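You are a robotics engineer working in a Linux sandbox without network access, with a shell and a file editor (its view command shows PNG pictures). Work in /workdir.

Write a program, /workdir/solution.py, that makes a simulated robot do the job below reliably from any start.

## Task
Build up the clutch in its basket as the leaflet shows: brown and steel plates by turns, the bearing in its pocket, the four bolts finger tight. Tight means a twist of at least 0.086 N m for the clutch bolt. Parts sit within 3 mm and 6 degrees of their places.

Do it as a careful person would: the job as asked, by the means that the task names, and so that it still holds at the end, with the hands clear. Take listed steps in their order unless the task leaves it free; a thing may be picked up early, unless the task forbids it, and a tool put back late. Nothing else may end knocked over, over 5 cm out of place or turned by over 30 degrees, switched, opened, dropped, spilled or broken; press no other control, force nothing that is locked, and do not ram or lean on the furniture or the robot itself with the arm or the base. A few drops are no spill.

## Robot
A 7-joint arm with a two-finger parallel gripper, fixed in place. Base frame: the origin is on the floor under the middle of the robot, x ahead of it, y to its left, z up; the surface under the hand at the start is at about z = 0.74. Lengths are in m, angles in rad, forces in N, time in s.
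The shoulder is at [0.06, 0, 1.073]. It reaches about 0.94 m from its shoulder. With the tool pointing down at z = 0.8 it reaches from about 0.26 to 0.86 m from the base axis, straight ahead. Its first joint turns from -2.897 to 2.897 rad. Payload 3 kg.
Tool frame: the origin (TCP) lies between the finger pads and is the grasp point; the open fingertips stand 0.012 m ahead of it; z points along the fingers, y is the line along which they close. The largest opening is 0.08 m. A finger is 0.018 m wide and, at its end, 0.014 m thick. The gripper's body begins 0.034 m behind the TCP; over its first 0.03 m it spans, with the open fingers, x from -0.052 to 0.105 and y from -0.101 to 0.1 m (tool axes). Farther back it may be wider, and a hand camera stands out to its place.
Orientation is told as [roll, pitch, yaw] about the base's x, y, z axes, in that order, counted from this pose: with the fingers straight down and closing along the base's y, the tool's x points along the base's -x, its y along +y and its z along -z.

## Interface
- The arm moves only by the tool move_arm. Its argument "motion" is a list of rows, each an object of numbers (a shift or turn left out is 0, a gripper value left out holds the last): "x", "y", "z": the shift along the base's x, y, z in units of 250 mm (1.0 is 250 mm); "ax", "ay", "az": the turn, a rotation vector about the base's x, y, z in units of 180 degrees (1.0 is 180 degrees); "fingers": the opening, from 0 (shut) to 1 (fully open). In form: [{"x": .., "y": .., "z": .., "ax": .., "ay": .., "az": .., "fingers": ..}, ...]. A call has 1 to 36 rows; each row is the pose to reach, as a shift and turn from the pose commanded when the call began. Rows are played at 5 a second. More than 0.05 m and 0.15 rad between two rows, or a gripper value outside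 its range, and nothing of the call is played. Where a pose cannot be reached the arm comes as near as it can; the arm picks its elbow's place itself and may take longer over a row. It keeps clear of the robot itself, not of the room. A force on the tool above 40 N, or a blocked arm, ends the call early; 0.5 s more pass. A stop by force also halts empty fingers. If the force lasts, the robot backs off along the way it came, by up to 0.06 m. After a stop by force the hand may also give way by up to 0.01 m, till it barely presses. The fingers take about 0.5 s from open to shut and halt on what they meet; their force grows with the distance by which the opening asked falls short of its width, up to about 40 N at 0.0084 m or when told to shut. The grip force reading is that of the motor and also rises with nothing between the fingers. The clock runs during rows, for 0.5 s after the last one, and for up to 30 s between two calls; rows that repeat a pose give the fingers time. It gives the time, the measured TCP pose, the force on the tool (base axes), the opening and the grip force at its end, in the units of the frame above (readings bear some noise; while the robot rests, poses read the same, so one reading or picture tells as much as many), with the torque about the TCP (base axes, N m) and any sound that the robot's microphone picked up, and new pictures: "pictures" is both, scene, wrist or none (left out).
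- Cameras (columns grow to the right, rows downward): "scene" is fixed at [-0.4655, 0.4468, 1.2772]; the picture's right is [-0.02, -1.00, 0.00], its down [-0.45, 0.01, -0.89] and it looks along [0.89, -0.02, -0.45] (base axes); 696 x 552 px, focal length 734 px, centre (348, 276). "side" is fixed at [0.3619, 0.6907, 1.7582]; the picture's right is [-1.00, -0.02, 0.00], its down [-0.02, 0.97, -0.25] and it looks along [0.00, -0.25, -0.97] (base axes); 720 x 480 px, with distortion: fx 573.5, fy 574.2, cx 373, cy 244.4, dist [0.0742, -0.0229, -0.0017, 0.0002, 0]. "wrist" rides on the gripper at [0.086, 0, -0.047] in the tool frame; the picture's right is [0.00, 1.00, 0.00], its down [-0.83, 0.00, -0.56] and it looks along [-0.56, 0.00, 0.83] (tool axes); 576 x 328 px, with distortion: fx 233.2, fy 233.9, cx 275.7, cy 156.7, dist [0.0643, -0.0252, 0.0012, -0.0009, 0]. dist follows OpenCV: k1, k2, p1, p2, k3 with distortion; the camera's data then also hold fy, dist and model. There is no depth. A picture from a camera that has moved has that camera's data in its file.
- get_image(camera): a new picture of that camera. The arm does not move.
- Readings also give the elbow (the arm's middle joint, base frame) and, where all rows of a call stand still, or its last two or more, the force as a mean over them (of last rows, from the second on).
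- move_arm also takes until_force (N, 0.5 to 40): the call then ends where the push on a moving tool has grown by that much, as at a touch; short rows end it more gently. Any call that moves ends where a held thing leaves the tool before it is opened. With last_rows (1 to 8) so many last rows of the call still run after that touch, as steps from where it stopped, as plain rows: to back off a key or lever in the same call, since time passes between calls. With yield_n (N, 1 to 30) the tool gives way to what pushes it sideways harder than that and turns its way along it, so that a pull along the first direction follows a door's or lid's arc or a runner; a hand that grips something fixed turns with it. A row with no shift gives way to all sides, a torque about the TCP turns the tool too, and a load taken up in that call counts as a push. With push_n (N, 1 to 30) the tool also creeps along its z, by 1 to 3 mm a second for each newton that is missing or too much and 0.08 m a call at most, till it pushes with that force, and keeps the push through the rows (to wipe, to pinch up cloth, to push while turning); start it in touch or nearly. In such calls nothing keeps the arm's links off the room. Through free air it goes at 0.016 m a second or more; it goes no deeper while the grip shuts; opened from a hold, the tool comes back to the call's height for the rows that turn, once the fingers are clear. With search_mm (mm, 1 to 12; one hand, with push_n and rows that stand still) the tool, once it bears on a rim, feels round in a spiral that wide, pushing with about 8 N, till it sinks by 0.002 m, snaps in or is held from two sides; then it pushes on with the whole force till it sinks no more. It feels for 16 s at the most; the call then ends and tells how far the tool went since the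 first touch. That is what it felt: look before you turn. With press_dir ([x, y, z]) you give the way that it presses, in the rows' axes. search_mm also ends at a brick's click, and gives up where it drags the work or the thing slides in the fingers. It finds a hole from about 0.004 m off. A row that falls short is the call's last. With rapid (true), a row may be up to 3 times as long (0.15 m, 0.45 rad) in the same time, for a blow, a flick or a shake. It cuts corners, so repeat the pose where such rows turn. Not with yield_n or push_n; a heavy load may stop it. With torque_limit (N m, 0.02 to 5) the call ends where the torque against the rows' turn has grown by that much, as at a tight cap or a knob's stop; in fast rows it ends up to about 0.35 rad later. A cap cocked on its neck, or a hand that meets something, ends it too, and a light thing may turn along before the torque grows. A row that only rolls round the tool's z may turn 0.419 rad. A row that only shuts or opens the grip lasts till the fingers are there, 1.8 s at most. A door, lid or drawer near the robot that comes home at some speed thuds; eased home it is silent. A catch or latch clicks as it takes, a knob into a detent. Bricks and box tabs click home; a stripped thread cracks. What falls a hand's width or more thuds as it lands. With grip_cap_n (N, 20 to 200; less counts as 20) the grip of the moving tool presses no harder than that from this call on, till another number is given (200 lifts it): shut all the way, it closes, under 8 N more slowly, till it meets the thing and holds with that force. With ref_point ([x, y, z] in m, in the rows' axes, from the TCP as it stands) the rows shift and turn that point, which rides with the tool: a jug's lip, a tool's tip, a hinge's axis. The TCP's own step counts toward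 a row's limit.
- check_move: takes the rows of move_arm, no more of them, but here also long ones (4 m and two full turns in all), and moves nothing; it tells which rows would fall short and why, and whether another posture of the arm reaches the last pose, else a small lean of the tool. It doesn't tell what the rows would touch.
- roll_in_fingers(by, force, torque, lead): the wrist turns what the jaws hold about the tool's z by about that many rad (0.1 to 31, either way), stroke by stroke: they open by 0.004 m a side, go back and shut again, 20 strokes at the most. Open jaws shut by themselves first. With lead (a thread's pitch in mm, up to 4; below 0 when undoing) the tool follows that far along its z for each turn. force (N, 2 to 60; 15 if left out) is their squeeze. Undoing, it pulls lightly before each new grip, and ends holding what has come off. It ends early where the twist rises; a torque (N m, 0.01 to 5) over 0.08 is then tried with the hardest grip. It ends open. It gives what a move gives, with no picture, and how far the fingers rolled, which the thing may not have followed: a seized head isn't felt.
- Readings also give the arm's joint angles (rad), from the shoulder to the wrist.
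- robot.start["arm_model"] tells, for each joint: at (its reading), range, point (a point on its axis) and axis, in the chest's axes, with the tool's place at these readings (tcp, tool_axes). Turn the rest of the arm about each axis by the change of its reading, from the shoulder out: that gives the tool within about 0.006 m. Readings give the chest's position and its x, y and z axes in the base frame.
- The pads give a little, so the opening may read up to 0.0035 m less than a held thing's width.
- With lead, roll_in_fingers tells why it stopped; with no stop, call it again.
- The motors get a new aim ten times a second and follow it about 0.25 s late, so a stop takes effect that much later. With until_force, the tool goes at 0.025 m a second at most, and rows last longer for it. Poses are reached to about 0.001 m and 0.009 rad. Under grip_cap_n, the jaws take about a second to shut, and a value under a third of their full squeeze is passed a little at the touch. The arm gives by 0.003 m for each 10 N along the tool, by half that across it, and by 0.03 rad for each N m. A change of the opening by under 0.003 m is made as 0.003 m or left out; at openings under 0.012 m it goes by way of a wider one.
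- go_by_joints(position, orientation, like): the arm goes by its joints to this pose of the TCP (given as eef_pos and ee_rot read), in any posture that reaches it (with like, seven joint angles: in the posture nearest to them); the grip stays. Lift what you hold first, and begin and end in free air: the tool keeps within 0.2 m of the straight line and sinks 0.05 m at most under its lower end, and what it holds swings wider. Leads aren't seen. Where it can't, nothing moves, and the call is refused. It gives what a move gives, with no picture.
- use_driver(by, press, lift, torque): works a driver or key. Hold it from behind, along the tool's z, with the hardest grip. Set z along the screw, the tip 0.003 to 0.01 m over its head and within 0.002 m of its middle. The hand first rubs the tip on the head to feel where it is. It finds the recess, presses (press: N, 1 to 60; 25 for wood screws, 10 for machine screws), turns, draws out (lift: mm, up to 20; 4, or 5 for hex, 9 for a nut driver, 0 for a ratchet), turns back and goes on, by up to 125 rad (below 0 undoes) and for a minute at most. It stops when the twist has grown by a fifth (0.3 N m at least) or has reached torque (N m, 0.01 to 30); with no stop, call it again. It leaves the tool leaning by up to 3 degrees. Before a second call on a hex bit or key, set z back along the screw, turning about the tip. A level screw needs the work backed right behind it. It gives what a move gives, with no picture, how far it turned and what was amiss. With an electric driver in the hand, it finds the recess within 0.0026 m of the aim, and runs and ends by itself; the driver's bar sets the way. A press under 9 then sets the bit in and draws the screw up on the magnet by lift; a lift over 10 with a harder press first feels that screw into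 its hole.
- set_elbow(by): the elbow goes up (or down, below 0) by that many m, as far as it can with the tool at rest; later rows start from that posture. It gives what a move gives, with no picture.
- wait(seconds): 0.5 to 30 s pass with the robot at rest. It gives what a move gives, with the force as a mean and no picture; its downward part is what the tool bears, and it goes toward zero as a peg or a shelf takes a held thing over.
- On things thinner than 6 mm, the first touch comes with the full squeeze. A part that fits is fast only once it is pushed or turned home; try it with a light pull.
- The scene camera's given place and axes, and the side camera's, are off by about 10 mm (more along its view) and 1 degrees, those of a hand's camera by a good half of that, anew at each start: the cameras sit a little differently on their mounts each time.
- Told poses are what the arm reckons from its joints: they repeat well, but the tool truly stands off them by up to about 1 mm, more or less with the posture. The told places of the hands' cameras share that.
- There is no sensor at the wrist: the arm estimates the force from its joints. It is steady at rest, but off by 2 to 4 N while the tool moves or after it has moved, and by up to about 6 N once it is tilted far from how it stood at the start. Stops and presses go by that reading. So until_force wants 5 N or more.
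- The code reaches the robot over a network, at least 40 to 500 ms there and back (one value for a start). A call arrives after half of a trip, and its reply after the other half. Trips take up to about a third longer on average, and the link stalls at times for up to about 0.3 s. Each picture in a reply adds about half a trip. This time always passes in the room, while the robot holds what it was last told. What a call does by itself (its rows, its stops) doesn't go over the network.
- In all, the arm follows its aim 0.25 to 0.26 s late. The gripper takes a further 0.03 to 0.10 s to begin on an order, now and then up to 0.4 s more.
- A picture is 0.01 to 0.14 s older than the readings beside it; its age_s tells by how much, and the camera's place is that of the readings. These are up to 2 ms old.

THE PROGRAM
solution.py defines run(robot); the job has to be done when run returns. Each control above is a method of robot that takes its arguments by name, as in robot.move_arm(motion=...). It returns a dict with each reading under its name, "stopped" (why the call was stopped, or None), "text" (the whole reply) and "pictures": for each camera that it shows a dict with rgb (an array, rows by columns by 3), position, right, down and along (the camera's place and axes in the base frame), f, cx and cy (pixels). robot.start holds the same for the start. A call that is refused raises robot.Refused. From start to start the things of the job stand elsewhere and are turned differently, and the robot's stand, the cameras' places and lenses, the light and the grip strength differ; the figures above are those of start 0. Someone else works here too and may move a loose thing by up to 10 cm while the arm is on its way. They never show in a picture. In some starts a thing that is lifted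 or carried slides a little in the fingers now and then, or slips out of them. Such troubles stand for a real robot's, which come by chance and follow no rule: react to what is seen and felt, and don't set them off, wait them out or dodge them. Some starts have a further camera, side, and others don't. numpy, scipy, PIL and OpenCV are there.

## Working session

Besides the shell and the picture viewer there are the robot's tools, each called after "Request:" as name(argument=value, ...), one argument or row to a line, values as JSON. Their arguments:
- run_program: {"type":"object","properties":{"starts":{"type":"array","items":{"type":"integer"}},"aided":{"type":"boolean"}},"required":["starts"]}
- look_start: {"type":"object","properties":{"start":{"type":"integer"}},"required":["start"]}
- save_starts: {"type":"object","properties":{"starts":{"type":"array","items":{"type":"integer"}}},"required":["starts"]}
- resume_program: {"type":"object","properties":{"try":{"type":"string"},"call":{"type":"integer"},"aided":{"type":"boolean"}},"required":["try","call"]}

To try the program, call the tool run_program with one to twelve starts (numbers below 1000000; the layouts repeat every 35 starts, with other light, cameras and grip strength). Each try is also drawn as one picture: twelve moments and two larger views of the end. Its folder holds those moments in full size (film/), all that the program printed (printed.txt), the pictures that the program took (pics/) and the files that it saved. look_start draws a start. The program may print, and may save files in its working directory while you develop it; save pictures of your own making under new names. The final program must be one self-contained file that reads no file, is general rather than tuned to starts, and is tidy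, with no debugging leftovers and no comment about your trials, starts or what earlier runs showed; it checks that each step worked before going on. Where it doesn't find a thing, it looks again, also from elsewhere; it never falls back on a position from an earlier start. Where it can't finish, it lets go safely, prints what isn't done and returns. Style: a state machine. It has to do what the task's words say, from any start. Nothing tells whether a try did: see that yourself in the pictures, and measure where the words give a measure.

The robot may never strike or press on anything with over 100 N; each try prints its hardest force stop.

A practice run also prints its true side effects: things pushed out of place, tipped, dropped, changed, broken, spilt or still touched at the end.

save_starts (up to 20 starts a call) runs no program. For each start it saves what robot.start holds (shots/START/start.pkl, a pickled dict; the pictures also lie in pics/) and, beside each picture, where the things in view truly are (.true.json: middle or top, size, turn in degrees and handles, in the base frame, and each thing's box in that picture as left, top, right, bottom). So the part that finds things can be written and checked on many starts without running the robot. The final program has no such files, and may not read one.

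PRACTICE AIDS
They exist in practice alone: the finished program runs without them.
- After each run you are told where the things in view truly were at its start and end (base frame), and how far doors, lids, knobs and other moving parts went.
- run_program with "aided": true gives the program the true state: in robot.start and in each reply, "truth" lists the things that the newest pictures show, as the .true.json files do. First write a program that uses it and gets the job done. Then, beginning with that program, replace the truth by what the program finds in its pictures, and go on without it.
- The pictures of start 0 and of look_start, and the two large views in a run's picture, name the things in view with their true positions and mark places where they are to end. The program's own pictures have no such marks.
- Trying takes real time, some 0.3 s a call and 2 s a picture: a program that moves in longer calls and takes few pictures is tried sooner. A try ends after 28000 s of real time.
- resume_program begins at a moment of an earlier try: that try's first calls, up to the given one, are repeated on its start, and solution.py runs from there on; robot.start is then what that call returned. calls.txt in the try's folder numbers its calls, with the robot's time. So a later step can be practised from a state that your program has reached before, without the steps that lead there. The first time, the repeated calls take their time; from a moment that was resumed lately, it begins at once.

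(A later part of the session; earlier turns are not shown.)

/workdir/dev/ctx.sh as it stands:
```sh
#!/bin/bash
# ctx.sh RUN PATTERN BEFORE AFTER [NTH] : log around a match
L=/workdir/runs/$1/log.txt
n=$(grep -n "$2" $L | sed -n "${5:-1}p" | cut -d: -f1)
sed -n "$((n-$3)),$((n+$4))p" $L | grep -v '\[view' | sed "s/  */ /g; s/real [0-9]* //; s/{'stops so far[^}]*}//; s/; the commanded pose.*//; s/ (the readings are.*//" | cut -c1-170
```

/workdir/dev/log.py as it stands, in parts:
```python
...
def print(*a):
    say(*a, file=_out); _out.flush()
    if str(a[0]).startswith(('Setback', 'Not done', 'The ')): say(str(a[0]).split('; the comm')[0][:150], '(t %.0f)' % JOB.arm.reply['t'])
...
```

Request:
run_program(
  starts=[70,72,73,75,76,77,78,80,81,83,84,85],
  aided=true,
)

```text
start 70: the program ran to its end; ended at 1838 s after 1017 calls; force stops 0; side effects: none; picture: runs/028_start70/film.png
truly, at the start (base frame, m): friction plate middle [0.325, 0.377, 0.752], turned -45.0 degrees; steel plate middle [0.464, 0.203, 0.751], turned -41.0 degrees; friction plate middle [0.161, 0.535, 0.752], turned -45.0 degrees; steel plate middle [0.553, 0.299, 0.751], turned -46.0 degrees; friction plate middle [0.255, 0.629, 0.752], turned -45.0 degrees; steel plate middle [0.67, 0.412, 0.748], turned -46.0 degrees; friction plate middle [0.349, 0.723, 0.752], turned -45.0 degrees; pressure plate middle [0.473, 0.595, 0.749], turned -126.0 degrees; clutch spring middle [0.325, 0.541, 0.752], turned -136.0 degrees; clutch spring middle [0.421, 0.668, 0.752], turned -20.0 degrees; clutch spring middle [0.338, 0.598, 0.752], turned 101.0 degrees; clutch spring middle [0.269, 0.527, 0.752], turned 157.0 degrees; lifter plate middle [0.225, 0.413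, 0.749], turned -45.0 degrees; release bearing middle [0.409, 0.32, 0.745], turned -154.0 degrees; clutch bolt middle [0.436, 0.364, 0.748], turned -98.0 degrees; clutch bolt middle [0.455, 0.4, 0.748], turned 32.0 degrees
truly, at the end (base frame, m): friction plate middle [0.42, 0.482, 0.767], turned 45.0 degrees; steel plate middle [0.421, 0.482, 0.77], turned -45.0 degrees; friction plate middle [0.42, 0.482, 0.772], turned -45.0 degrees; steel plate middle [0.421, 0.482, 0.775], turned -45.0 degrees; friction plate middle [0.42, 0.482, 0.777], turned -45.0 degrees; steel plate middle [0.421, 0.482, 0.78], turned -90.0 degrees; friction plate middle [0.42, 0.481, 0.782], turned -45.0 degrees; pressure plate middle [0.421, 0.481, 0.793], turned 135.0 degrees; clutch spring middle [0.42, 0.506, 0.801], turned -137.0 degrees; clutch spring middle [0.446, 0.482, 0.801], turned -20.0 degrees; clutch spring middle [0.42, 0.457, 0.801], turned 102.0 degrees; clutch spring middle [0.395, 0.482, 0.801], turned 144.0 degrees; lifter plate middle [0.42, 0.482, 0.816], turned 45.0 degrees; release bearing middle [0.42, 0.482, 0.82], turned -154.0 degrees; clutch bolt middle [0.421, 0.507, 0.818], turned -80.0 degrees; clutch bolt middle [0.421, 0.457, 0.818], turned -33.0 degrees
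Setback: the fingers do not get at the steel plate (t 297)
Setback: the fingers do not get at the steel plate (t 350)
Setback: the fingers missed the steel plate (t 426)
The clutch is built up and its bolts are tight. (t 1838)

start 72: the program ran to its end; ended at 1688 s after 884 calls; force stops 1, the hardest at 40 N; side effects: none; picture: runs/028_start72/film.png
truly, at the start (base frame, m): friction plate middle [0.281, 0.342, 0.752], turned -45.0 degrees; steel plate middle [0.461, 0.164, 0.751], turned -44.0 degrees; friction plate middle [0.112, 0.489, 0.752], turned -45.0 degrees; steel plate middle [0.514, 0.264, 0.751], turned -46.0 degrees; friction plate middle [0.208, 0.579, 0.752], turned -42.0 degrees; steel plate middle [0.647, 0.375, 0.749], turned -49.0 degrees; friction plate middle [0.313, 0.688, 0.752], turned -45.0 degrees; pressure plate middle [0.451, 0.588, 0.749], turned -47.0 degrees; clutch spring middle [0.551, 0.48, 0.752], turned 177.0 degrees; clutch spring middle [0.361, 0.207, 0.752], turned -20.0 degrees; clutch spring middle [0.427, 0.702, 0.752], turned -125.0 degrees; clutch spring middle [0.275, 0.526, 0.752], turned 66.0 degrees; lifter plate middle [0.212, 0.433, 0.753], turned -36.0 degrees; release bearing middle [0.371, 0.292, 0.745], turned 87.0 degrees; clutch bolt middle [0.395, 0.35, 0.748], turned 23.0 degrees; clutch bolt middle [0.463, 0.354, 0.755], turned -45.0 degrees
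truly, at the end (base frame, m): friction plate middle [0.385, 0.446, 0.767], turned 45.0 degrees; steel plate middle [0.385, 0.446, 0.77], turned 45.0 degrees; friction plate middle [0.385, 0.446, 0.772], turned -45.0 degrees; steel plate middle [0.385, 0.446, 0.775], turned -45.0 degrees; friction plate middle [0.386, 0.447, 0.777], turned -45.0 degrees; steel plate middle [0.385, 0.446, 0.78], turned -45.0 degrees; friction plate middle [0.385, 0.446, 0.782], turned -45.0 degrees; pressure plate middle [0.385, 0.446, 0.793], turned -45.0 degrees; clutch spring middle [0.385, 0.421, 0.801], turned 177.0 degrees; clutch spring middle [0.361, 0.446, 0.801], turned -6.0 degrees; clutch spring middle [0.41, 0.446, 0.801], turned -75.0 degrees; clutch spring middle [0.385, 0.471, 0.801], turned 52.0 degrees; lifter plate middle [0.385, 0.447, 0.816], turned -45.0 degrees; release bearing middle [0.385, 0.447, 0.82], turned 94.0 degrees; clutch bolt middle [0.385, 0.421, 0.818], turned -90.0 degrees; clutch bolt middle [0.385, 0.471, 0.818], turned -135.0 degrees
The clutch is built up and its bolts are tight. (t 1688)

start 73: the program ran to its end; ended at 1707 s after 972 calls; force stops 1, the hardest at 40 N; side effects: none; picture: runs/028_start73/film.png
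truly, at the start (base frame, m): friction plate middle [0.216, 0.34, 0.752], turned -42.0 degrees; steel plate middle [0.374, 0.188, 0.751], turned -49.0 degrees; friction plate middle [0.054, 0.5, 0.752], turned -45.0 degrees; steel plate middle [0.466, 0.275, 0.751], turned -46.0 degrees; friction plate middle [0.156, 0.601, 0.752], turned -45.0 degrees; steel plate middle [0.573, 0.379, 0.75], turned -57.0 degrees; friction plate middle [0.243, 0.688, 0.752], turned -45.0 degrees; pressure plate middle [0.432, 0.551, 0.749], turned -122.0 degrees; clutch spring middle [0.382, 0.685, 0.752], turned -71.0 degrees; clutch spring middle [0.29, 0.556, 0.752], turned -142.0 degrees; clutch spring middle [0.352, 0.625, 0.752], turned 41.0 degrees; clutch spring middle [0.52, 0.464, 0.752], turned -7.0 degrees; lifter plate middle [0.185, 0.469, 0.743], turned -45.0 degrees; release bearing middle [0.292, 0.26, 0.745], turned -86.0 degrees; clutch bolt middle [0.326, 0.355, 0.748], turned -10.0 degrees; clutch bolt middle [0.374, 0.375, 0.748], turned -9.0 degrees
truly, at the end (base frame, m): friction plate middle [0.315, 0.446, 0.767], turned 45.0 degrees; steel plate middle [0.315, 0.446, 0.77], turned -45.0 degrees; friction plate middle [0.314, 0.446, 0.772], turned -45.0 degrees; steel plate middle [0.315, 0.446, 0.775], turned -45.0 degrees; friction plate middle [0.315, 0.446, 0.777], turned -45.0 degrees; steel plate middle [0.315, 0.446, 0.78], turned -45.0 degrees; friction plate middle [0.314, 0.446, 0.782], turned -45.0 degrees; pressure plate middle [0.315, 0.446, 0.793], turned -45.0 degrees; clutch spring middle [0.339, 0.446, 0.801], turned -26.0 degrees; clutch spring middle [0.289, 0.446, 0.801], turned -178.0 degrees; clutch spring middle [0.314,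 0.421, 0.801], turned 33.0 degrees; clutch spring middle [0.314, 0.471, 0.801], turned 8.0 degrees; lifter plate middle [0.314, 0.446, 0.816], turned 45.0 degrees; release bearing middle [0.314, 0.446, 0.82], turned -19.0 degrees; clutch bolt middle [0.315, 0.471, 0.818], turned -61.0 degrees; clutch bolt middle [0.315, 0.421, 0.818], turned -19.0 degrees
Setback: the hand was stopped on its way up: stopped in row 4: the held thing left the tool (t 599)
Setback: the bolt is not where it was (t 887)
Setback: the bolt is not where it was (t 1360)
The clutch is built up and its bolts are tight. (t 1707)

start 75: the program ran to its end; ended at 1869 s after 903 calls; force stops 0; side effects: none; picture: runs/028_start75/film.png
truly, at the start (base frame, m): friction plate middle [0.278, 0.346, 0.752], turned -47.0 degrees; steel plate middle [0.404, 0.221, 0.747], turned -45.0 degrees; friction plate middle [0.124, 0.496, 0.752], turned -48.0 degrees; steel plate middle [0.54, 0.286, 0.751], turned -45.0 degrees; friction plate middle [0.219, 0.594, 0.752], turned -45.0 degrees; steel plate middle [0.642, 0.346, 0.751], turned -45.0 degrees; friction plate middle [0.313, 0.688, 0.752], turned -45.0 degrees; pressure plate middle [0.499, 0.546, 0.749], turned -41.0 degrees; clutch spring middle [0.39, 0.563, 0.752], turned 91.0 degrees; clutch spring middle [0.421, 0.65, 0.752], turned 134.0 degrees; clutch spring middle [0.35, 0.605, 0.752], turned -168.0 degrees; clutch spring middle [0.229, 0.477, 0.752], turned -9.0 degrees; lifter plate middle [0.189, 0.403, 0.753], turned -42.0 degrees; release bearing middle [0.346, 0.289, 0.745], turned 22.0 degrees; clutch bolt middle [0.461, 0.311, 0.748], turned 78.0 degrees; clutch bolt middle [0.44, 0.362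, 0.748], turned 59.0 degrees
truly, at the end (base frame, m): friction plate middle [0.385, 0.447, 0.767], turned 45.0 degrees; steel plate middle [0.385, 0.446, 0.77], turned -45.0 degrees; friction plate middle [0.385, 0.446, 0.772], turned -45.0 degrees; steel plate middle [0.385, 0.446, 0.775], turned -45.0 degrees; friction plate middle [0.385, 0.447, 0.777], turned -45.0 degrees; steel plate middle [0.385, 0.446, 0.78], turned 45.0 degrees; friction plate middle [0.386, 0.446, 0.782], turned -45.0 degrees; pressure plate middle [0.386, 0.446, 0.793], turned 45.0 degrees; clutch spring middle [0.385, 0.471, 0.801], turned 76.0 degrees; clutch spring middle [0.41, 0.446, 0.801], turned 148.0 degrees; clutch spring middle [0.385, 0.421, 0.801], turned 177.0 degrees; clutch spring middle [0.36, 0.447, 0.801], turned -24.0 degrees; lifter plate middle [0.385, 0.446, 0.816], turned 45.0 degrees; release bearing middle [0.385, 0.446, 0.82], turned 69.0 degrees; clutch bolt middle [0.385, 0.471, 0.818], turned -59.0 degrees; clutch bolt middle [0.385, 0.421, 0.818], turned -27.0 degrees
The clutch is built up and its bolts are tight. (t 1868)

start 76: the program ran to its end; ended at 1694 s after 956 calls; force stops 0; side effects: none; picture: runs/028_start76/film.png
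truly, at the start (base frame, m): friction plate middle [0.339, 0.264, 0.752], turned -47.0 degrees; steel plate middle [0.478, 0.13, 0.749], turned -21.0 degrees; friction plate middle [0.196, 0.429, 0.752], turned -45.0 degrees; steel plate middle [0.606, 0.201, 0.751], turned -46.0 degrees; friction plate middle [0.29, 0.523, 0.752], turned -45.0 degrees; steel plate middle [0.681, 0.32, 0.747], turned -48.0 degrees; friction plate middle [0.384, 0.617, 0.752], turned -45.0 degrees; pressure plate middle [0.552, 0.481, 0.749], turned -43.0 degrees; clutch spring middle [0.579, 0.281, 0.752], turned 53.0 degrees; clutch spring middle [0.628, 0.406, 0.752], turned 55.0 degrees; clutch spring middle [0.369, 0.447, 0.752], turned -85.0 degrees; clutch spring middle [0.456, 0.499, 0.752], turned -121.0 degrees; lifter plate middle [0.297, 0.382, 0.749], turned -35.0 degrees; release bearing middle [0.376, 0.175, 0.745], turned -6.0 degrees; clutch bolt middle [0.428, 0.206, 0.748], turned 22.0 degrees; clutch bolt middle [0.515, 0.297, 0.748], turned -121.0 degrees
truly, at the end (base frame, m): friction plate middle [0.457, 0.376, 0.767], turned -135.0 degrees; steel plate middle [0.456, 0.375, 0.775], turned -90.0 degrees; friction plate middle [0.457, 0.376, 0.772], turned -135.0 degrees; steel plate middle [0.456, 0.376, 0.77], turned -135.0 degrees; friction plate middle [0.456, 0.375, 0.777], turned -135.0 degrees; steel plate middle [0.456, 0.375, 0.78], turned -45.0 degrees; friction plate middle [0.456, 0.375, 0.782], turned -135.0 degrees; pressure plate middle [0.456, 0.376, 0.793], turned -135.0 degrees; clutch spring middle [0.456, 0.4, 0.801], turned 22.0 degrees; clutch spring middle [0.48, 0.375, 0.801], turned 70.0 degrees; clutch spring middle [0.43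, 0.375, 0.801], turned -102.0 degrees; clutch spring middle [0.456, 0.351, 0.801], turned -154.0 degrees; lifter plate middle [0.456, 0.376, 0.816], turned -45.0 degrees; release bearing middle [0.456, 0.375, 0.82], turned 154.0 degrees; clutch bolt middle [0.456, 0.4, 0.818], turned -44.0 degrees; clutch bolt middle [0.481, 0.375, 0.818], turned -49.0 degrees
Setback: the arm was stopped on its way: stopped in row 11: the held thing left the tool (t 661)
Setback: the bearing does not sit in its place (t 680)
Setback: the bolt is not where it was (t 1020)
The clutch is built up and its bolts are tight. (t 1694)

start 77: the program ran to its end; ended at 1788 s after 943 calls; force stops 0; side effects: none; picture: runs/028_start77/film.png
truly, at the start (base frame, m): friction plate middle [0.316, 0.387, 0.752], turned -45.0 degrees; steel plate middle [0.457, 0.206, 0.751], turned -51.0 degrees; friction plate middle [0.161, 0.535, 0.752], turned -45.0 degrees; steel plate middle [0.569, 0.303, 0.751], turned -44.0 degrees; friction plate middle [0.295, 0.588, 0.748], turned -40.0 degrees; steel plate middle [0.692, 0.388, 0.747], turned -50.0 degrees; friction plate middle [0.349, 0.723, 0.752], turned -45.0 degrees; pressure plate middle [0.473, 0.659, 0.749], turned 123.0 degrees; clutch spring middle [0.527, 0.589, 0.752], turned -82.0 degrees; clutch spring middle [0.612, 0.445, 0.752], turned -102.0 degrees; clutch spring middle [0.585, 0.566, 0.752], turned -95.0 degrees; clutch spring middle [0.196, 0.417, 0.752], turned -70.0 degrees; lifter plate middle [0.236, 0.454, 0.753], turned -45.0 degrees; release bearing middle [0.407, 0.273, 0.745], turned 76.0 degrees; clutch bolt middle [0.403, 0.339, 0.748], turned -3.0 degrees; clutch bolt middle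 [0.507, 0.35, 0.748], turned 88.0 degrees
truly, at the end (base frame, m): friction plate middle [0.421, 0.481, 0.767], turned 45.0 degrees; steel plate middle [0.421, 0.482, 0.77], turned -47.0 degrees; friction plate middle [0.421, 0.481, 0.772], turned -45.0 degrees; steel plate middle [0.42, 0.482, 0.775], turned -45.0 degrees; friction plate middle [0.42, 0.481, 0.782], turned 135.0 degrees; steel plate middle [0.421, 0.482, 0.78], turned 0.0 degrees; friction plate middle [0.421, 0.482, 0.777], turned -45.0 degrees; pressure plate middle [0.42, 0.481, 0.793], turned -135.0 degrees; clutch spring middle [0.42, 0.456, 0.801], turned -81.0 degrees; clutch spring middle [0.421, 0.507, 0.801], turned -88.0 degrees; clutch spring middle [0.446, 0.482, 0.801], turned -80.0 degrees; clutch spring middle [0.395, 0.482, 0.801], turned -39.0 degrees; lifter plate middle [0.42, 0.482, 0.816], turned 45.0 degrees; release bearing middle [0.42, 0.482, 0.82], turned 18.0 degrees; clutch bolt middle [0.421, 0.507, 0.818], turned -96.0 degrees; clutch bolt middle [0.421, 0.457, 0.818], turned -43.0 degrees
Setback: the arm was stopped on its way: stopped in row 15: the held thing left the tool (t 717)
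Setback: the bearing does not sit in its place (t 737)
The clutch is built up and its bolts are tight. (t 1788)

start 78: the program ran to its end; ended at 1416 s after 819 calls; force stops 0; side effects: none; picture: runs/028_start78/film.png
truly, at the start (base frame, m): friction plate middle [0.539, -0.032, 0.752], turned -86.0 degrees; steel plate middle [0.542, -0.23, 0.751], turned -87.0 degrees; friction plate middle [0.544, 0.198, 0.752], turned -90.0 degrees; steel plate middle [0.656, -0.24, 0.751], turned -91.0 degrees; friction plate middle [0.675, 0.215, 0.752], turned -90.0 degrees; steel plate middle [0.852, -0.226, 0.748], turned -76.0 degrees; friction plate middle [0.821, 0.216, 0.752], turned -88.0 degrees; pressure plate middle [0.854, 0.028, 0.749], turned -100.0 degrees; clutch spring middle [0.477, 0.089, 0.752], turned 79.0 degrees; clutch spring middle [0.859, -0.134, 0.752], turned -57.0 degrees; clutch spring middle [0.738, 0.094, 0.752], turned -63.0 degrees; clutch spring middle [0.625, -0.077, 0.752], turned -2.0 degrees; lifter plate middle [0.537, 0.1, 0.753], turned -88.0 degrees; release bearing middle [0.501, -0.135, 0.745], turned -52.0 degrees; clutch bolt middle [0.585, -0.115, 0.748], turned 85.0 degrees; clutch bolt middle [0.684, -0.153, 0.748], turned 53.0 degrees
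truly, at the end (base frame, m): friction plate middle [0.688, -0.007, 0.767], turned -90.0 degrees; steel plate middle [0.688, -0.007, 0.77], turned 180.0 degrees; friction plate middle [0.688, -0.006, 0.772], turned -90.0 degrees; steel plate middle [0.688, -0.007, 0.775], turned -179.0 degrees; friction plate middle [0.688, -0.007, 0.777], turned 179.0 degrees; steel plate middle [0.688, -0.007, 0.78], turned 135.0 degrees; friction plate middle [0.688, -0.006, 0.782], turned 180.0 degrees; pressure plate middle [0.687, -0.007, 0.793], turned -90.0 degrees; clutch spring middle [0.67, 0.012, 0.801], turned 63.0 degrees; clutch spring middle [0.705, -0.024, 0.801], turned -42.0 degrees; clutch spring middle [0.671, -0.024, 0.801], turned -49.0 degrees; clutch spring middle [0.706, 0.011, 0.801], turned -3.0 degrees; lifter plate middle [0.688, -0.006, 0.816], turned -90.0 degrees; release bearing middle [0.688, -0.006, 0.82], turned -33.0 degrees; clutch bolt middle [0.67, -0.025, 0.818], turned -117.0 degrees; clutch bolt middle [0.706, -0.025, 0.818], turned 178.0 degrees
Setback: the arm was stopped on its way: stopped in row 24: the held thing left the tool (t 632)
Setback: the bolt is not where it was (t 1015)
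The clutch is built up and its bolts are tight. (t 1416)

start 80: the program ran to its end; ended at 1608 s after 888 calls; force stops 0; side effects: none; picture: runs/028_start80/film.png
truly, at the start (base frame, m): friction plate middle [0.281, 0.484, 0.752], turned -45.0 degrees; steel plate middle [0.458, 0.33, 0.751], turned -45.0 degrees; friction plate middle [0.125, 0.641, 0.752], turned -45.0 degrees; steel plate middle [0.539, 0.424, 0.751], turned -48.0 degrees; friction plate middle [0.228, 0.738, 0.752], turned -46.0 degrees; steel plate middle [0.643, 0.497, 0.748], turned -45.0 degrees; friction plate middle [0.334, 0.803, 0.751], turned -46.0 degrees; pressure plate middle [0.461, 0.665, 0.749], turned -119.0 degrees; clutch spring middle [0.271, 0.589, 0.752], turned -48.0 degrees; clutch spring middle [0.573, 0.579, 0.752], turned -73.0 degrees; clutch spring middle [0.293, 0.655, 0.752], turned 134.0 degrees; clutch spring middle [0.373, 0.411, 0.752], turned 31.0 degrees; lifter plate middle [0.181, 0.531, 0.75], turned -41.0 degrees; release bearing middle [0.371, 0.354, 0.745], turned -57.0 degrees; clutch bolt middle [0.39, 0.451, 0.748], turned 43.0 degrees; clutch bolt middle [0.458, 0.453, 0.748], turned 178.0 degrees
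truly, at the end (base frame, m): friction plate middle [0.386, 0.588, 0.767], turned 45.0 degrees; steel plate middle [0.386, 0.588, 0.77], turned -45.0 degrees; friction plate middle [0.386, 0.588, 0.772], turned -45.0 degrees; steel plate middle [0.385, 0.587, 0.775], turned -45.0 degrees; friction plate middle [0.385, 0.588, 0.777], turned -44.0 degrees; steel plate middle [0.385, 0.588, 0.78], turned -44.0 degrees; friction plate middle [0.386, 0.588, 0.782], turned -45.0 degrees; pressure plate middle [0.386, 0.588, 0.793], turned 135.0 degrees; clutch spring middle [0.385, 0.613, 0.801], turned -78.0 degrees; clutch spring middle [0.41, 0.588, 0.801], turned -28.0 degrees; clutch spring middle [0.385, 0.563, 0.801], turned 134.0 degrees; clutch spring middle [0.36, 0.588, 0.801], turned 31.0 degrees; lifter plate middle [0.385, 0.587, 0.816], turned 45.0 degrees; release bearing middle [0.385, 0.587, 0.82], turned 2.0 degrees; clutch bolt middle [0.385, 0.613, 0.818], turned -38.0 degrees; clutch bolt middle [0.385, 0.563, 0.818], turned -35.0 degrees
The clutch is built up and its bolts are tight. (t 1608)

start 81: the program ran to its end; ended at 1961 s after 979 calls; force stops 1, the hardest at 40 N; side effects: none; picture: runs/028_start81/film.png
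truly, at the start (base frame, m): friction plate middle [0.45, 0.38, 0.752], turned -48.0 degrees; steel plate middle [0.625, 0.187, 0.747], turned -42.0 degrees; friction plate middle [0.302, 0.535, 0.752], turned -45.0 degrees; steel plate middle [0.741, 0.298, 0.751], turned -45.0 degrees; friction plate middle [0.394, 0.625, 0.752], turned -44.0 degrees; steel plate middle [0.794, 0.394, 0.751], turned -45.0 degrees; friction plate middle [0.495, 0.725, 0.752], turned -49.0 degrees; pressure plate middle [0.636, 0.627, 0.749], turned -44.0 degrees; clutch spring middle [0.555, 0.597, 0.752], turned 143.0 degrees; clutch spring middle [0.466, 0.282, 0.752], turned 23.0 degrees; clutch spring middle [0.573, 0.261, 0.752], turned 85.0 degrees; clutch spring middle [0.462, 0.553, 0.752], turned -173.0 degrees; lifter plate middle [0.344, 0.427, 0.749], turned -47.0 degrees; release bearing middle [0.509, 0.252, 0.745], turned 157.0 degrees; clutch bolt middle [0.581, 0.305, 0.748], turned 133.0 degrees; clutch bolt middle [0.603, 0.418, 0.748], turned -92.0 degrees
truly, at the end (base frame, m): friction plate middle [0.562, 0.481, 0.767], turned -45.0 degrees; steel plate middle [0.562, 0.482, 0.77], turned -45.0 degrees; friction plate middle [0.562, 0.481, 0.772], turned -135.0 degrees; steel plate middle [0.562, 0.482, 0.78], turned -135.0 degrees; friction plate middle [0.562, 0.482, 0.777], turned -135.0 degrees; steel plate middle [0.563, 0.482, 0.775], turned -45.0 degrees; friction plate middle [0.562, 0.482, 0.782], turned -180.0 degrees; pressure plate middle [0.562, 0.482, 0.793], turned -135.0 degrees; clutch spring middle [0.588, 0.481, 0.801], turned 174.0 degrees; clutch spring middle [0.536, 0.482, 0.801], turned 41.0 degrees; clutch spring middle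 [0.562, 0.507, 0.801], turned 102.0 degrees; clutch spring middle [0.562, 0.457, 0.801], turned 173.0 degrees; lifter plate middle [0.562, 0.482, 0.816], turned -45.0 degrees; release bearing middle [0.561, 0.481, 0.82], turned 178.0 degrees; clutch bolt middle [0.562, 0.507, 0.818], turned -41.0 degrees; clutch bolt middle [0.562, 0.457, 0.818], turned -103.0 degrees
Setback: the hand was stopped on its way up: stopped in row 2: the force on the tool passed its limit at 40 N (the readings are from after the stop) (t 427)
Setback: the steel plate is not where it was (t 454)
The clutch is built up and its bolts are tight. (t 1961)

start 83: the program ran to its end; ended at 1478 s after 872 calls; force stops 0; side effects: none; picture: runs/028_start83/film.png
truly, at the start (base frame, m): friction plate middle [0.342, 0.42, 0.752], turned -42.0 degrees; steel plate middle [0.511, 0.252, 0.751], turned -45.0 degrees; friction plate middle [0.196, 0.571, 0.752], turned -45.0 degrees; steel plate middle [0.6, 0.341, 0.751], turned -45.0 degrees; friction plate middle [0.334, 0.633, 0.748], turned -44.0 degrees; steel plate middle [0.704, 0.471, 0.748], turned -50.0 degrees; friction plate middle [0.387, 0.766, 0.752], turned -45.0 degrees; pressure plate middle [0.555, 0.634, 0.749], turned -40.0 degrees; clutch spring middle [0.622, 0.581, 0.752], turned -6.0 degrees; clutch spring middle [0.22, 0.45, 0.752], turned -135.0 degrees; clutch spring middle [0.318, 0.534, 0.752], turned 47.0 degrees; clutch spring middle [0.448, 0.665, 0.752], turned -48.0 degrees; lifter plate middle [0.255, 0.492, 0.752], turned -48.0 degrees; release bearing middle [0.418, 0.283, 0.745], turned 152.0 degrees; clutch bolt middle [0.438, 0.395, 0.748], turned -61.0 degrees; clutch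 bolt middle [0.544, 0.472, 0.748], turned -105.0 degrees
truly, at the end (base frame, m): friction plate middle [0.456, 0.517, 0.767], turned 45.0 degrees; steel plate middle [0.456, 0.517, 0.77], turned -45.0 degrees; friction plate middle [0.456, 0.517, 0.772], turned -45.0 degrees; steel plate middle [0.456, 0.517, 0.775], turned -45.0 degrees; friction plate middle [0.456, 0.517, 0.782], turned -45.0 degrees; steel plate middle [0.456, 0.517, 0.78], turned -45.0 degrees; friction plate middle [0.456, 0.517, 0.777], turned 45.0 degrees; pressure plate middle [0.457, 0.517, 0.793], turned -135.0 degrees; clutch spring middle [0.481, 0.516, 0.801], turned -6.0 degrees; clutch spring middle [0.431, 0.517, 0.801], turned -90.0 degrees; clutch spring middle [0.456, 0.542, 0.801], turned 48.0 degrees; clutch spring middle [0.456, 0.492, 0.801], turned -78.0 degrees; lifter plate middle [0.456, 0.517, 0.816], turned -135.0 degrees; release bearing middle [0.456, 0.517, 0.82], turned 164.0 degrees; clutch bolt middle [0.456, 0.542, 0.818], turned -37.0 degrees; clutch bolt middle [0.456, 0.492, 0.818], turned -82.0 degrees
Setback: the lifter plate is not where it was (t 582)
The clutch is built up and its bolts are tight. (t 1478)

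start 84: the program ran to its end; ended at 1391 s after 838 calls; force stops 0; side effects: none; picture: runs/028_start84/film.png
truly, at the start (base frame, m): friction plate middle [0.352, 0.342, 0.752], turned -45.0 degrees; steel plate middle [0.502, 0.178, 0.751], turned -50.0 degrees; friction plate middle [0.217, 0.498, 0.752], turned -45.0 degrees; steel plate middle [0.594, 0.263, 0.751], turned -46.0 degrees; friction plate middle [0.294, 0.601, 0.752], turned -46.0 degrees; steel plate middle [0.72, 0.355, 0.747], turned -45.0 degrees; friction plate middle [0.384, 0.688, 0.752], turned -45.0 degrees; pressure plate middle [0.573, 0.551, 0.749], turned -115.0 degrees; clutch spring middle [0.33, 0.509, 0.752], turned 26.0 degrees; clutch spring middle [0.376, 0.535, 0.752], turned 79.0 degrees; clutch spring middle [0.414, 0.561, 0.752], turned 99.0 degrees; clutch spring middle [0.514, 0.627, 0.752], turned 128.0 degrees; lifter plate middle [0.271, 0.412, 0.753], turned -45.0 degrees; release bearing middle [0.416, 0.257, 0.745], turned -179.0 degrees; clutch bolt middle [0.473, 0.325, 0.748], turned -114.0 degrees; clutch bolt middle [0.517, 0.377, 0.748], turned -53.0 degrees
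truly, at the end (base frame, m): friction plate middle [0.457, 0.446, 0.767], turned 45.0 degrees; steel plate middle [0.456, 0.446, 0.77], turned -45.0 degrees; friction plate middle [0.456, 0.447, 0.772], turned 45.0 degrees; steel plate middle [0.456, 0.446, 0.775], turned -45.0 degrees; friction plate middle [0.455, 0.446, 0.777], turned -45.0 degrees; steel plate middle [0.455, 0.446, 0.78], turned 0.0 degrees; friction plate middle [0.456, 0.446, 0.782], turned -45.0 degrees; pressure plate middle [0.456, 0.446, 0.793], turned -45.0 degrees; clutch spring middle [0.431, 0.446, 0.801], turned 11.0 degrees; clutch spring middle [0.456, 0.47, 0.801], turned 88.0 degrees; clutch spring middle [0.456, 0.421, 0.801], turned 114.0 degrees; clutch spring middle [0.48, 0.446, 0.801], turned 129.0 degrees; lifter plate middle [0.456, 0.446, 0.816], turned -45.0 degrees; release bearing middle [0.456, 0.446, 0.82], turned -163.0 degrees; clutch bolt middle [0.456, 0.471, 0.818], turned -33.0 degrees; clutch bolt middle [0.456, 0.421, 0.818], turned -35.0 degrees
The clutch is built up and its bolts are tight. (t 1390)

start 85: the program ran to its end; ended at 1382 s after 794 calls; force stops 1, the hardest at 40 N; side effects: none; picture: runs/028_start85/film.png
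truly, at the start (base frame, m): friction plate middle [0.356, 0.415, 0.752], turned -51.0 degrees; steel plate middle [0.517, 0.259, 0.751], turned -49.0 degrees; friction plate middle [0.183, 0.558, 0.752], turned -47.0 degrees; steel plate middle [0.596, 0.343, 0.751], turned -47.0 degrees; friction plate middle [0.29, 0.665, 0.752], turned -45.0 degrees; steel plate middle [0.713, 0.463, 0.749], turned -44.0 degrees; friction plate middle [0.384, 0.759, 0.752], turned -45.0 degrees; pressure plate middle [0.573, 0.584, 0.749], turned -48.0 degrees; clutch spring middle [0.387, 0.626, 0.752], turned -119.0 degrees; clutch spring middle [0.421, 0.667, 0.752], turned -69.0 degrees; clutch spring middle [0.527, 0.658, 0.752], turned -56.0 degrees; clutch spring middle [0.375, 0.586, 0.752], turned -144.0 degrees; lifter plate middle [0.28, 0.513, 0.751], turned -49.0 degrees; release bearing middle [0.432, 0.341, 0.745], turned -80.0 degrees; clutch bolt middle [0.495, 0.353, 0.748], turned -124.0 degrees; clutch bolt middle [0.568, 0.432, 0.748], turned 27.0 degrees
truly, at the end (base frame, m): friction plate middle [0.455, 0.517, 0.767], turned 45.0 degrees; steel plate middle [0.456, 0.517, 0.77], turned -45.0 degrees; friction plate middle [0.456, 0.517, 0.772], turned -45.0 degrees; steel plate middle [0.456, 0.517, 0.775], turned -45.0 degrees; friction plate middle [0.456, 0.517, 0.777], turned -45.0 degrees; steel plate middle [0.456, 0.517, 0.78], turned -90.0 degrees; friction plate middle [0.456, 0.517, 0.782], turned -45.0 degrees; pressure plate middle [0.456, 0.517, 0.793], turned -135.0 degrees; clutch spring middle [0.456, 0.543, 0.801], turned -105.0 degrees; clutch spring middle [0.456, 0.493, 0.801], turned -99.0 degrees; clutch spring middle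 [0.482, 0.517, 0.801], turned -56.0 degrees; clutch spring middle [0.431, 0.518, 0.801], turned -145.0 degrees; lifter plate middle [0.455, 0.517, 0.816], turned 45.0 degrees; release bearing middle [0.455, 0.517, 0.82], turned -16.0 degrees; clutch bolt middle [0.456, 0.542, 0.818], turned -37.0 degrees; clutch bolt middle [0.431, 0.517, 0.818], turned -40.0 degrees
The clutch is built up and its bolts are tight. (t 1382)
```

```bash
cd /workdir/dev; cp /workdir/solution.py /workdir/dev/keep_028.py; ls -la /workdir/runs/028_start70/ | head; python3 st.py 028; for s in 73 76 77 78; do echo "== $s"; ./ctx.sh 028_start$s 'held thing left' 5 0 | sed 's/F \[[^]]*\]//'; done
```

```text
total 13120
drwxr-xr-x  4 agent agent     4096 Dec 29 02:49 .
drwxr-xr-x 67 agent agent     4096 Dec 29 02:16 ..
-rw-r--r--  1 agent agent    22166 Jan  1  1970 calls.txt
drwxr-xr-x  2 agent agent     4096 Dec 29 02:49 film
-rw-r--r--  1 agent agent  1514084 Jan  1  1970 film.png
-rw-r--r--  1 agent agent 11645921 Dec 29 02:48 log.pkl
-rw-r--r--  1 agent agent   112420 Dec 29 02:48 log.txt
drwxr-xr-x  2 agent agent    20480 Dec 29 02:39 pics
-rw-r--r--  1 agent agent      227 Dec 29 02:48 printed.txt
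{'find_basket': 32, 'survey': 57, 'choose': 0, 'examine': 214, 'pick': 348, 'carry': 122, 'check_hold': 0, 'set_in': 188, 'verify': 49, 'recover': 5, 'put_down': 69, 'centre_bolt': 56, 'run_down': 328, 'tighten': 180}
brown plate 48 searched []
    mean [-0.58  0.11  0.25 -0.08 -1.68 -0.1 ] sd [0.24 0.08 0.19 1.68 2.42 1.95] q [0.51 0.53 0.59]
steel plate 36 searched [('72', 0), ('75', 0), ('75', 0), ('76', 0), ('77', 0), ('77', 0), ('78', 0), ('80', 0), ('80', 0), ('80', 0), ('83', 0), ('83', 0), ('84', 0), ('84', 0), ('84', 0), ('85', 0)]
    mean [-0.17  0.12  0.08 -0.53 -0.08  0.78] sd [0.16 0.05 0.16 1.56 1.14 1.82] q [0.6  0.61 0.73]
pressure plate 12 searched []
    mean [-0.19  0.1  -0.02  0.49 -0.02  0.19] sd [0.16 0.1  0.14 2.82 1.31 2.17] q [0.62 0.67 0.78]
spring 48 searched []
    mean [-0.3   0.22 -0.01  3.24  4.61  0.07] sd [ 0.4   0.13  0.41  5.44 29.28  1.41] q [0.44 0.47 0.56]
lifter plate 12 searched []
    mean [-0.23  0.12  0.23 -0.22  2.24  0.05] sd [0.37 0.07 0.2  2.91 7.97 2.42] q [0.64 0.65 0.69]
bearing 11 searched [('84', 10)]
    mean [  0.31   0.11  -0.34  -0.29 -24.59   0.2 ] sd [ 0.33  0.06  0.25  2.43 19.31  0.93] q [0.6  0.61 0.63]
bolt bore 44 searched []
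bolt 48 searched []
seated brown plate 48 q [0.58 0.6  0.67 0.72] z [-0.97 -0.42 -0.12  0.2   0.29]
seated steel plate 38 q [0.34 0.42 0.55 0.65] z [-0.75 -0.49 -0.02  0.65  9.29]
seated pressure plate 12 q [0.55 0.56 0.59 0.62] z [-1.09 -0.99 -0.72 -0.34 -0.25]
seated spring 48 q [0.58 0.59 0.63 0.65] z [-1.8  -1.64 -0.11  0.98  1.2 ]
seated lifter plate 12 q [0.76 0.77 0.78 0.8 ] z [-0.13 -0.09  0.12  0.52  0.6 ]
seated bearing 18 q [0.36 0.36 0.4  0.72] z [-5.39 -5.37  0.39  1.55  1.59]
seated bolt 55 q [0.54 0.55 0.57 0.62] z [-1.4  -0.71  0.18  5.91  6.78]
== 73
 hover q 0.87 n 156 moved [-0.01 0.06 -0.19 -1.79 -0.29 -0.45]
 [t 591.2 n4 p [183.8 469.9 786.2] err [ 0.1 -0.1 0.2 1. 0.7 1.2]  w 53.8 g 0 ]
 [t 592.7 n4 p [183.8 470. 785.2] err [0.1 0. 0.2 1. 0.7 1.2]  w 53.8 g 0 ]
 [t 596.0 n13 p [184. 470.3 754.1] err [0.3 0.3 0.1 1. 0.7 1.2]  w 53.8 g 0 ]
 [t 597.8 n2 p [184. 470.3 754.2] err [0.3 0.3 0.2 0.3 1.4 8.1]  w 43.6 g 24 ]
 [t 599.3 n4 p [184.1 470.3 779.3] err [ 0.4 0.3 0.3 0.3 1.4 10.1]  w 0.0 g 18 stopped in row 4: the held thing left the tool
== 76
 [t 655.0 n11 p [376.7 176.5 758.3] err [ 0.3 0.2 -0.2 0. 0. 0. ]  w 33.6 g 0 ]
 [t 656.3 n2 p [376.6 176.4 758.3] err [ 0.2 0.1 -0.2 0. 0. 0. ]  w 24.6 g 29 ]
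 [t 657.8 n4 p [376.7 176.5 782.9] err [ 0.3 0.2 -0.6 0. 0. 0. ]  w 24.6 g 30 ]
carry t 658
 release at [ 0. 0. 85.], twist 46 lean 10 w 24.6
 [t 660.8 n25 p [415.3 275.2 837. ] err [ -40.9 -102. -13.5 4.6 5.5 -163.5]  w 0.0 g 23 stopped in row 11: the held thing left the tool
== 77
 [t 710.2 n11 p [406.2 274.7 758.2] err [0.3 0.3 0.5 0. 0. 0. ]  w 33.5 g 0 ]
 [t 711.6 n2 p [406.3 274.7 758.2] err [0.4 0.3 0.5 0. 0. 0. ]  w 24.1 g 42 ]
 [t 713.2 n4 p [406.1 274.5 783.4] err [0.2 0.1 0.7 0. 0. 0. ]  w 24.1 g 41 ]
carry t 713
 release at [ 0. 0. 85.], twist 37 lean 10 w 24.1
 [t 717.1 n23 p [416.2 427.6 859.6] err [ -4.7 -55.3 8.7 -0.3 2.6 138.5]  w 0.0 g 32 stopped in row 15: the held thing left the tool
== 78
 [t 624.0 n11 p [ 501.5 -134.1 758.3] err [-0.6 0. 0. -3.3 1.1 -0.3]  w 33.6 g 0 ]
 [t 625.2 n2 p [ 501.5 -134.1 758.3] err [-0.6 0. 0. -3.3 1.1 -0.3]  w 24.3 g 42 ]
 [t 626.6 n4 p [ 502. -134. 783.] err [-0.1 0.1 -0.3 -1.6 2.1 -0.6]  w 24.3 g 43 ]
carry t 627
 release at [ 0. 0. 85.], twist 46 lean 10 w 24.3
 [t 632.1 n25 p [687.8 -6.1 850. ] err [ 0.1 -0.1 -0.4 -0.3 -0.7 2.1]  w 0.0 g 32 stopped in row 24: the held thing left the tool
```

```bash
cd /workdir/dev; python3 - <<'E'
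import re,glob,numpy as np,collections
np.set_printoptions(suppress=True,precision=1,linewidth=170)
D=collections.defaultdict(list); faces=collections.defaultdict(list)
for f in sorted(glob.glob('/workdir/runs/028*/log.txt')):
    L=open(f).read().split('\n'); kind=None
    for i,l in enumerate(L):
        m=re.search(r'measure (.*?) q',l)
        if m: kind=m[1]
        m=re.search(r'face (\S+) n (\d+)',l)
        if m: faces[kind].append((float(m[1]),int(m[2])))
        m=re.search(r'truly (.*) off \[(.*)\] tilt (\S+) thought (\S+)',l)
        if m:
            d=np.array(m[2].split(),float); dt=float(m[3])-float(m[4]); D[m[1]].append(np.r_[d,dt])
            if np.abs(d).max()>1.7 or abs(dt)>3:
                print(f[-10:-8],L[i-1].strip(),l.strip(),'|',' '.join(x.strip() for x in L[i+1:i+14] if re.search('in hand|part at|Setback|slid',x))[:200])
for k,v in D.items(): v=np.array(v); print(k,len(v),'mean',v.mean(0),'sd',v.std(0))
for k,v in faces.items(): v=np.array(v); print('face',k,len(v),np.percentile(v[:,0],[0,5,50])*100,v[:,1].min())
E
```

```text
70 [view 148] truly bolt off [-0.1   0.03 -0.57] tilt 8 thought 0 | part at [ 0.28 -0.08 92.47]
73 [view 118] truly bolt off [-0.8  -0.4   0.87] tilt 12 thought 0 | part at [ 0.52 -0.87 92.64]
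76 [view 117] truly bearing off [ 0.39 -0.15 -0.78] tilt 180 thought 0 | in hand q 0.63 n 69 moved [  0.33   0.1   -0.5    1.95 -45.14   1.04] slide 0.6 part at [ 0.46 -0.17 85.44]
78 [view 16] truly brown plate off [-1.76 -0.48 -0.32] tilt 0 thought 0 | in hand q 0.60 n 128 moved [-0.79  0.23 -0.02  4.9  -0.69 -0.9 ] slide 0.8 part at [-0.45 -0.36 51.14]
78 [view 131] truly bolt off [-0.27  0.31 -0.9 ] tilt 6 thought 0 | part at [ 0.23 -0.63 92.29]
80 [view 114] truly bolt off [-0.63  0.23  1.61] tilt 7 thought 0 | part at [-0.17 -0.61 92.8 ]
80 [view 123] truly bolt off [ 0.86  0.43 -0.04] tilt 8 thought 0 | part at [-0.07  0.33 92.75]
81 [view 129] truly bolt off [-0.12  0.28 -1.33] tilt 9 thought 0 | part at [ 0.27  0.06 92.33]
81 [view 130] truly bolt off [ 0.71 -0.41 -1.86] tilt 0 thought 0 | part at [17.7  17.49 84.3 ]
81 [view 138] truly bolt off [-1.36  0.3  -0.25] tilt 8 thought 0 | part at [ 0.75  0.19 93.37]
83 [view 43] truly brown plate off [-1.82  0.13  0.28] tilt 0 thought 0 | in hand q 0.55 n 128 moved [-0.78  0.06  0.13 -2.09  1.72 -1.54] slide 0.8 part at [ 0.03  0.82 49.33]
84 [view 106] truly bolt off [-0.7   0.04 -0.25] tilt 8 thought 0 | part at [ 0.11  0.41 92.18]
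brown plate 48 mean [-0.7 -0.1 -0.   0. ] sd [0.5 0.5 0.5 0.2]
steel plate 36 mean [-0.3 -0.2 -0.1 -0. ] sd [0.5 0.5 0.4 0.2]
pressure plate 12 mean [ 0.2 -0.  -0.8  0. ] sd [0.6 0.3 0.3 0. ]
spring 48 mean [-0.2 -0.1  0.   0. ] sd [0.5 0.4 0.4 0.2]
lifter plate 12 mean [-0.  -0.1  0.1  0.2] sd [0.5 0.6 0.3 0.4]
bearing 11 mean [-0.2 -0.1 -0.1 16.5] sd [ 0.4  0.5  0.3 51.7]
bolt 47 mean [-0.   0.  -0.4  1.8] sd [0.6 0.4 0.6 3. ]
face brown plate 48 [73.  75.4 97.5] 32.0
face steel plate 38 [100. 100. 100.] 32.0
```

```bash
cd /workdir/dev; ls; wc -l src/*.py; cat build.py; ls /workdir; ls /workdir/tries 2>/dev/null | tail -20
```

```text
S.py
_all.py
ba0.py
build.py
col0.py
common.py
ctx.sh
dimfit.py
dims1.py
dims2.py
dims3.py
done.py
ed.py
keep_028.py
last.sh
lg.sh
lib0.py
log.py
resume.py
sheet.py
src
st.py
t1.py
t10.py
t11.py
t12.py
t13.py
t14.py
t15.py
t16.py
t2.py
t3.py
t4.py
t5.py
t6.py
t7.py
t8.py
t9.py
x1.py
x10.py
x2.py
x3.py
x4.py
x5.py
x6.py
x7.py
x8.py
x9.py
  115 src/a_geometry.py
   98 src/b_shapes.py
   80 src/c_parts.py
  278 src/d_vision.py
   86 src/e_kinds.py
  177 src/f_arm.py
  213 src/g_bench.py
  148 src/h_find.py
  191 src/i_grasp.py
  343 src/j_job.py
 1729 total
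import glob,sys
def source(extra=()):
    return ''.join(open(f).read() for f in sorted(glob.glob('/workdir/dev/src/*.py')))+''.join('\n\n'+open(f).read() for f in extra)
if __name__=='__main__':
    open('/workdir/solution.py','w').write(source(sys.argv[1:]))
dev
pics
runs
shots
solution.py
start0
v
```

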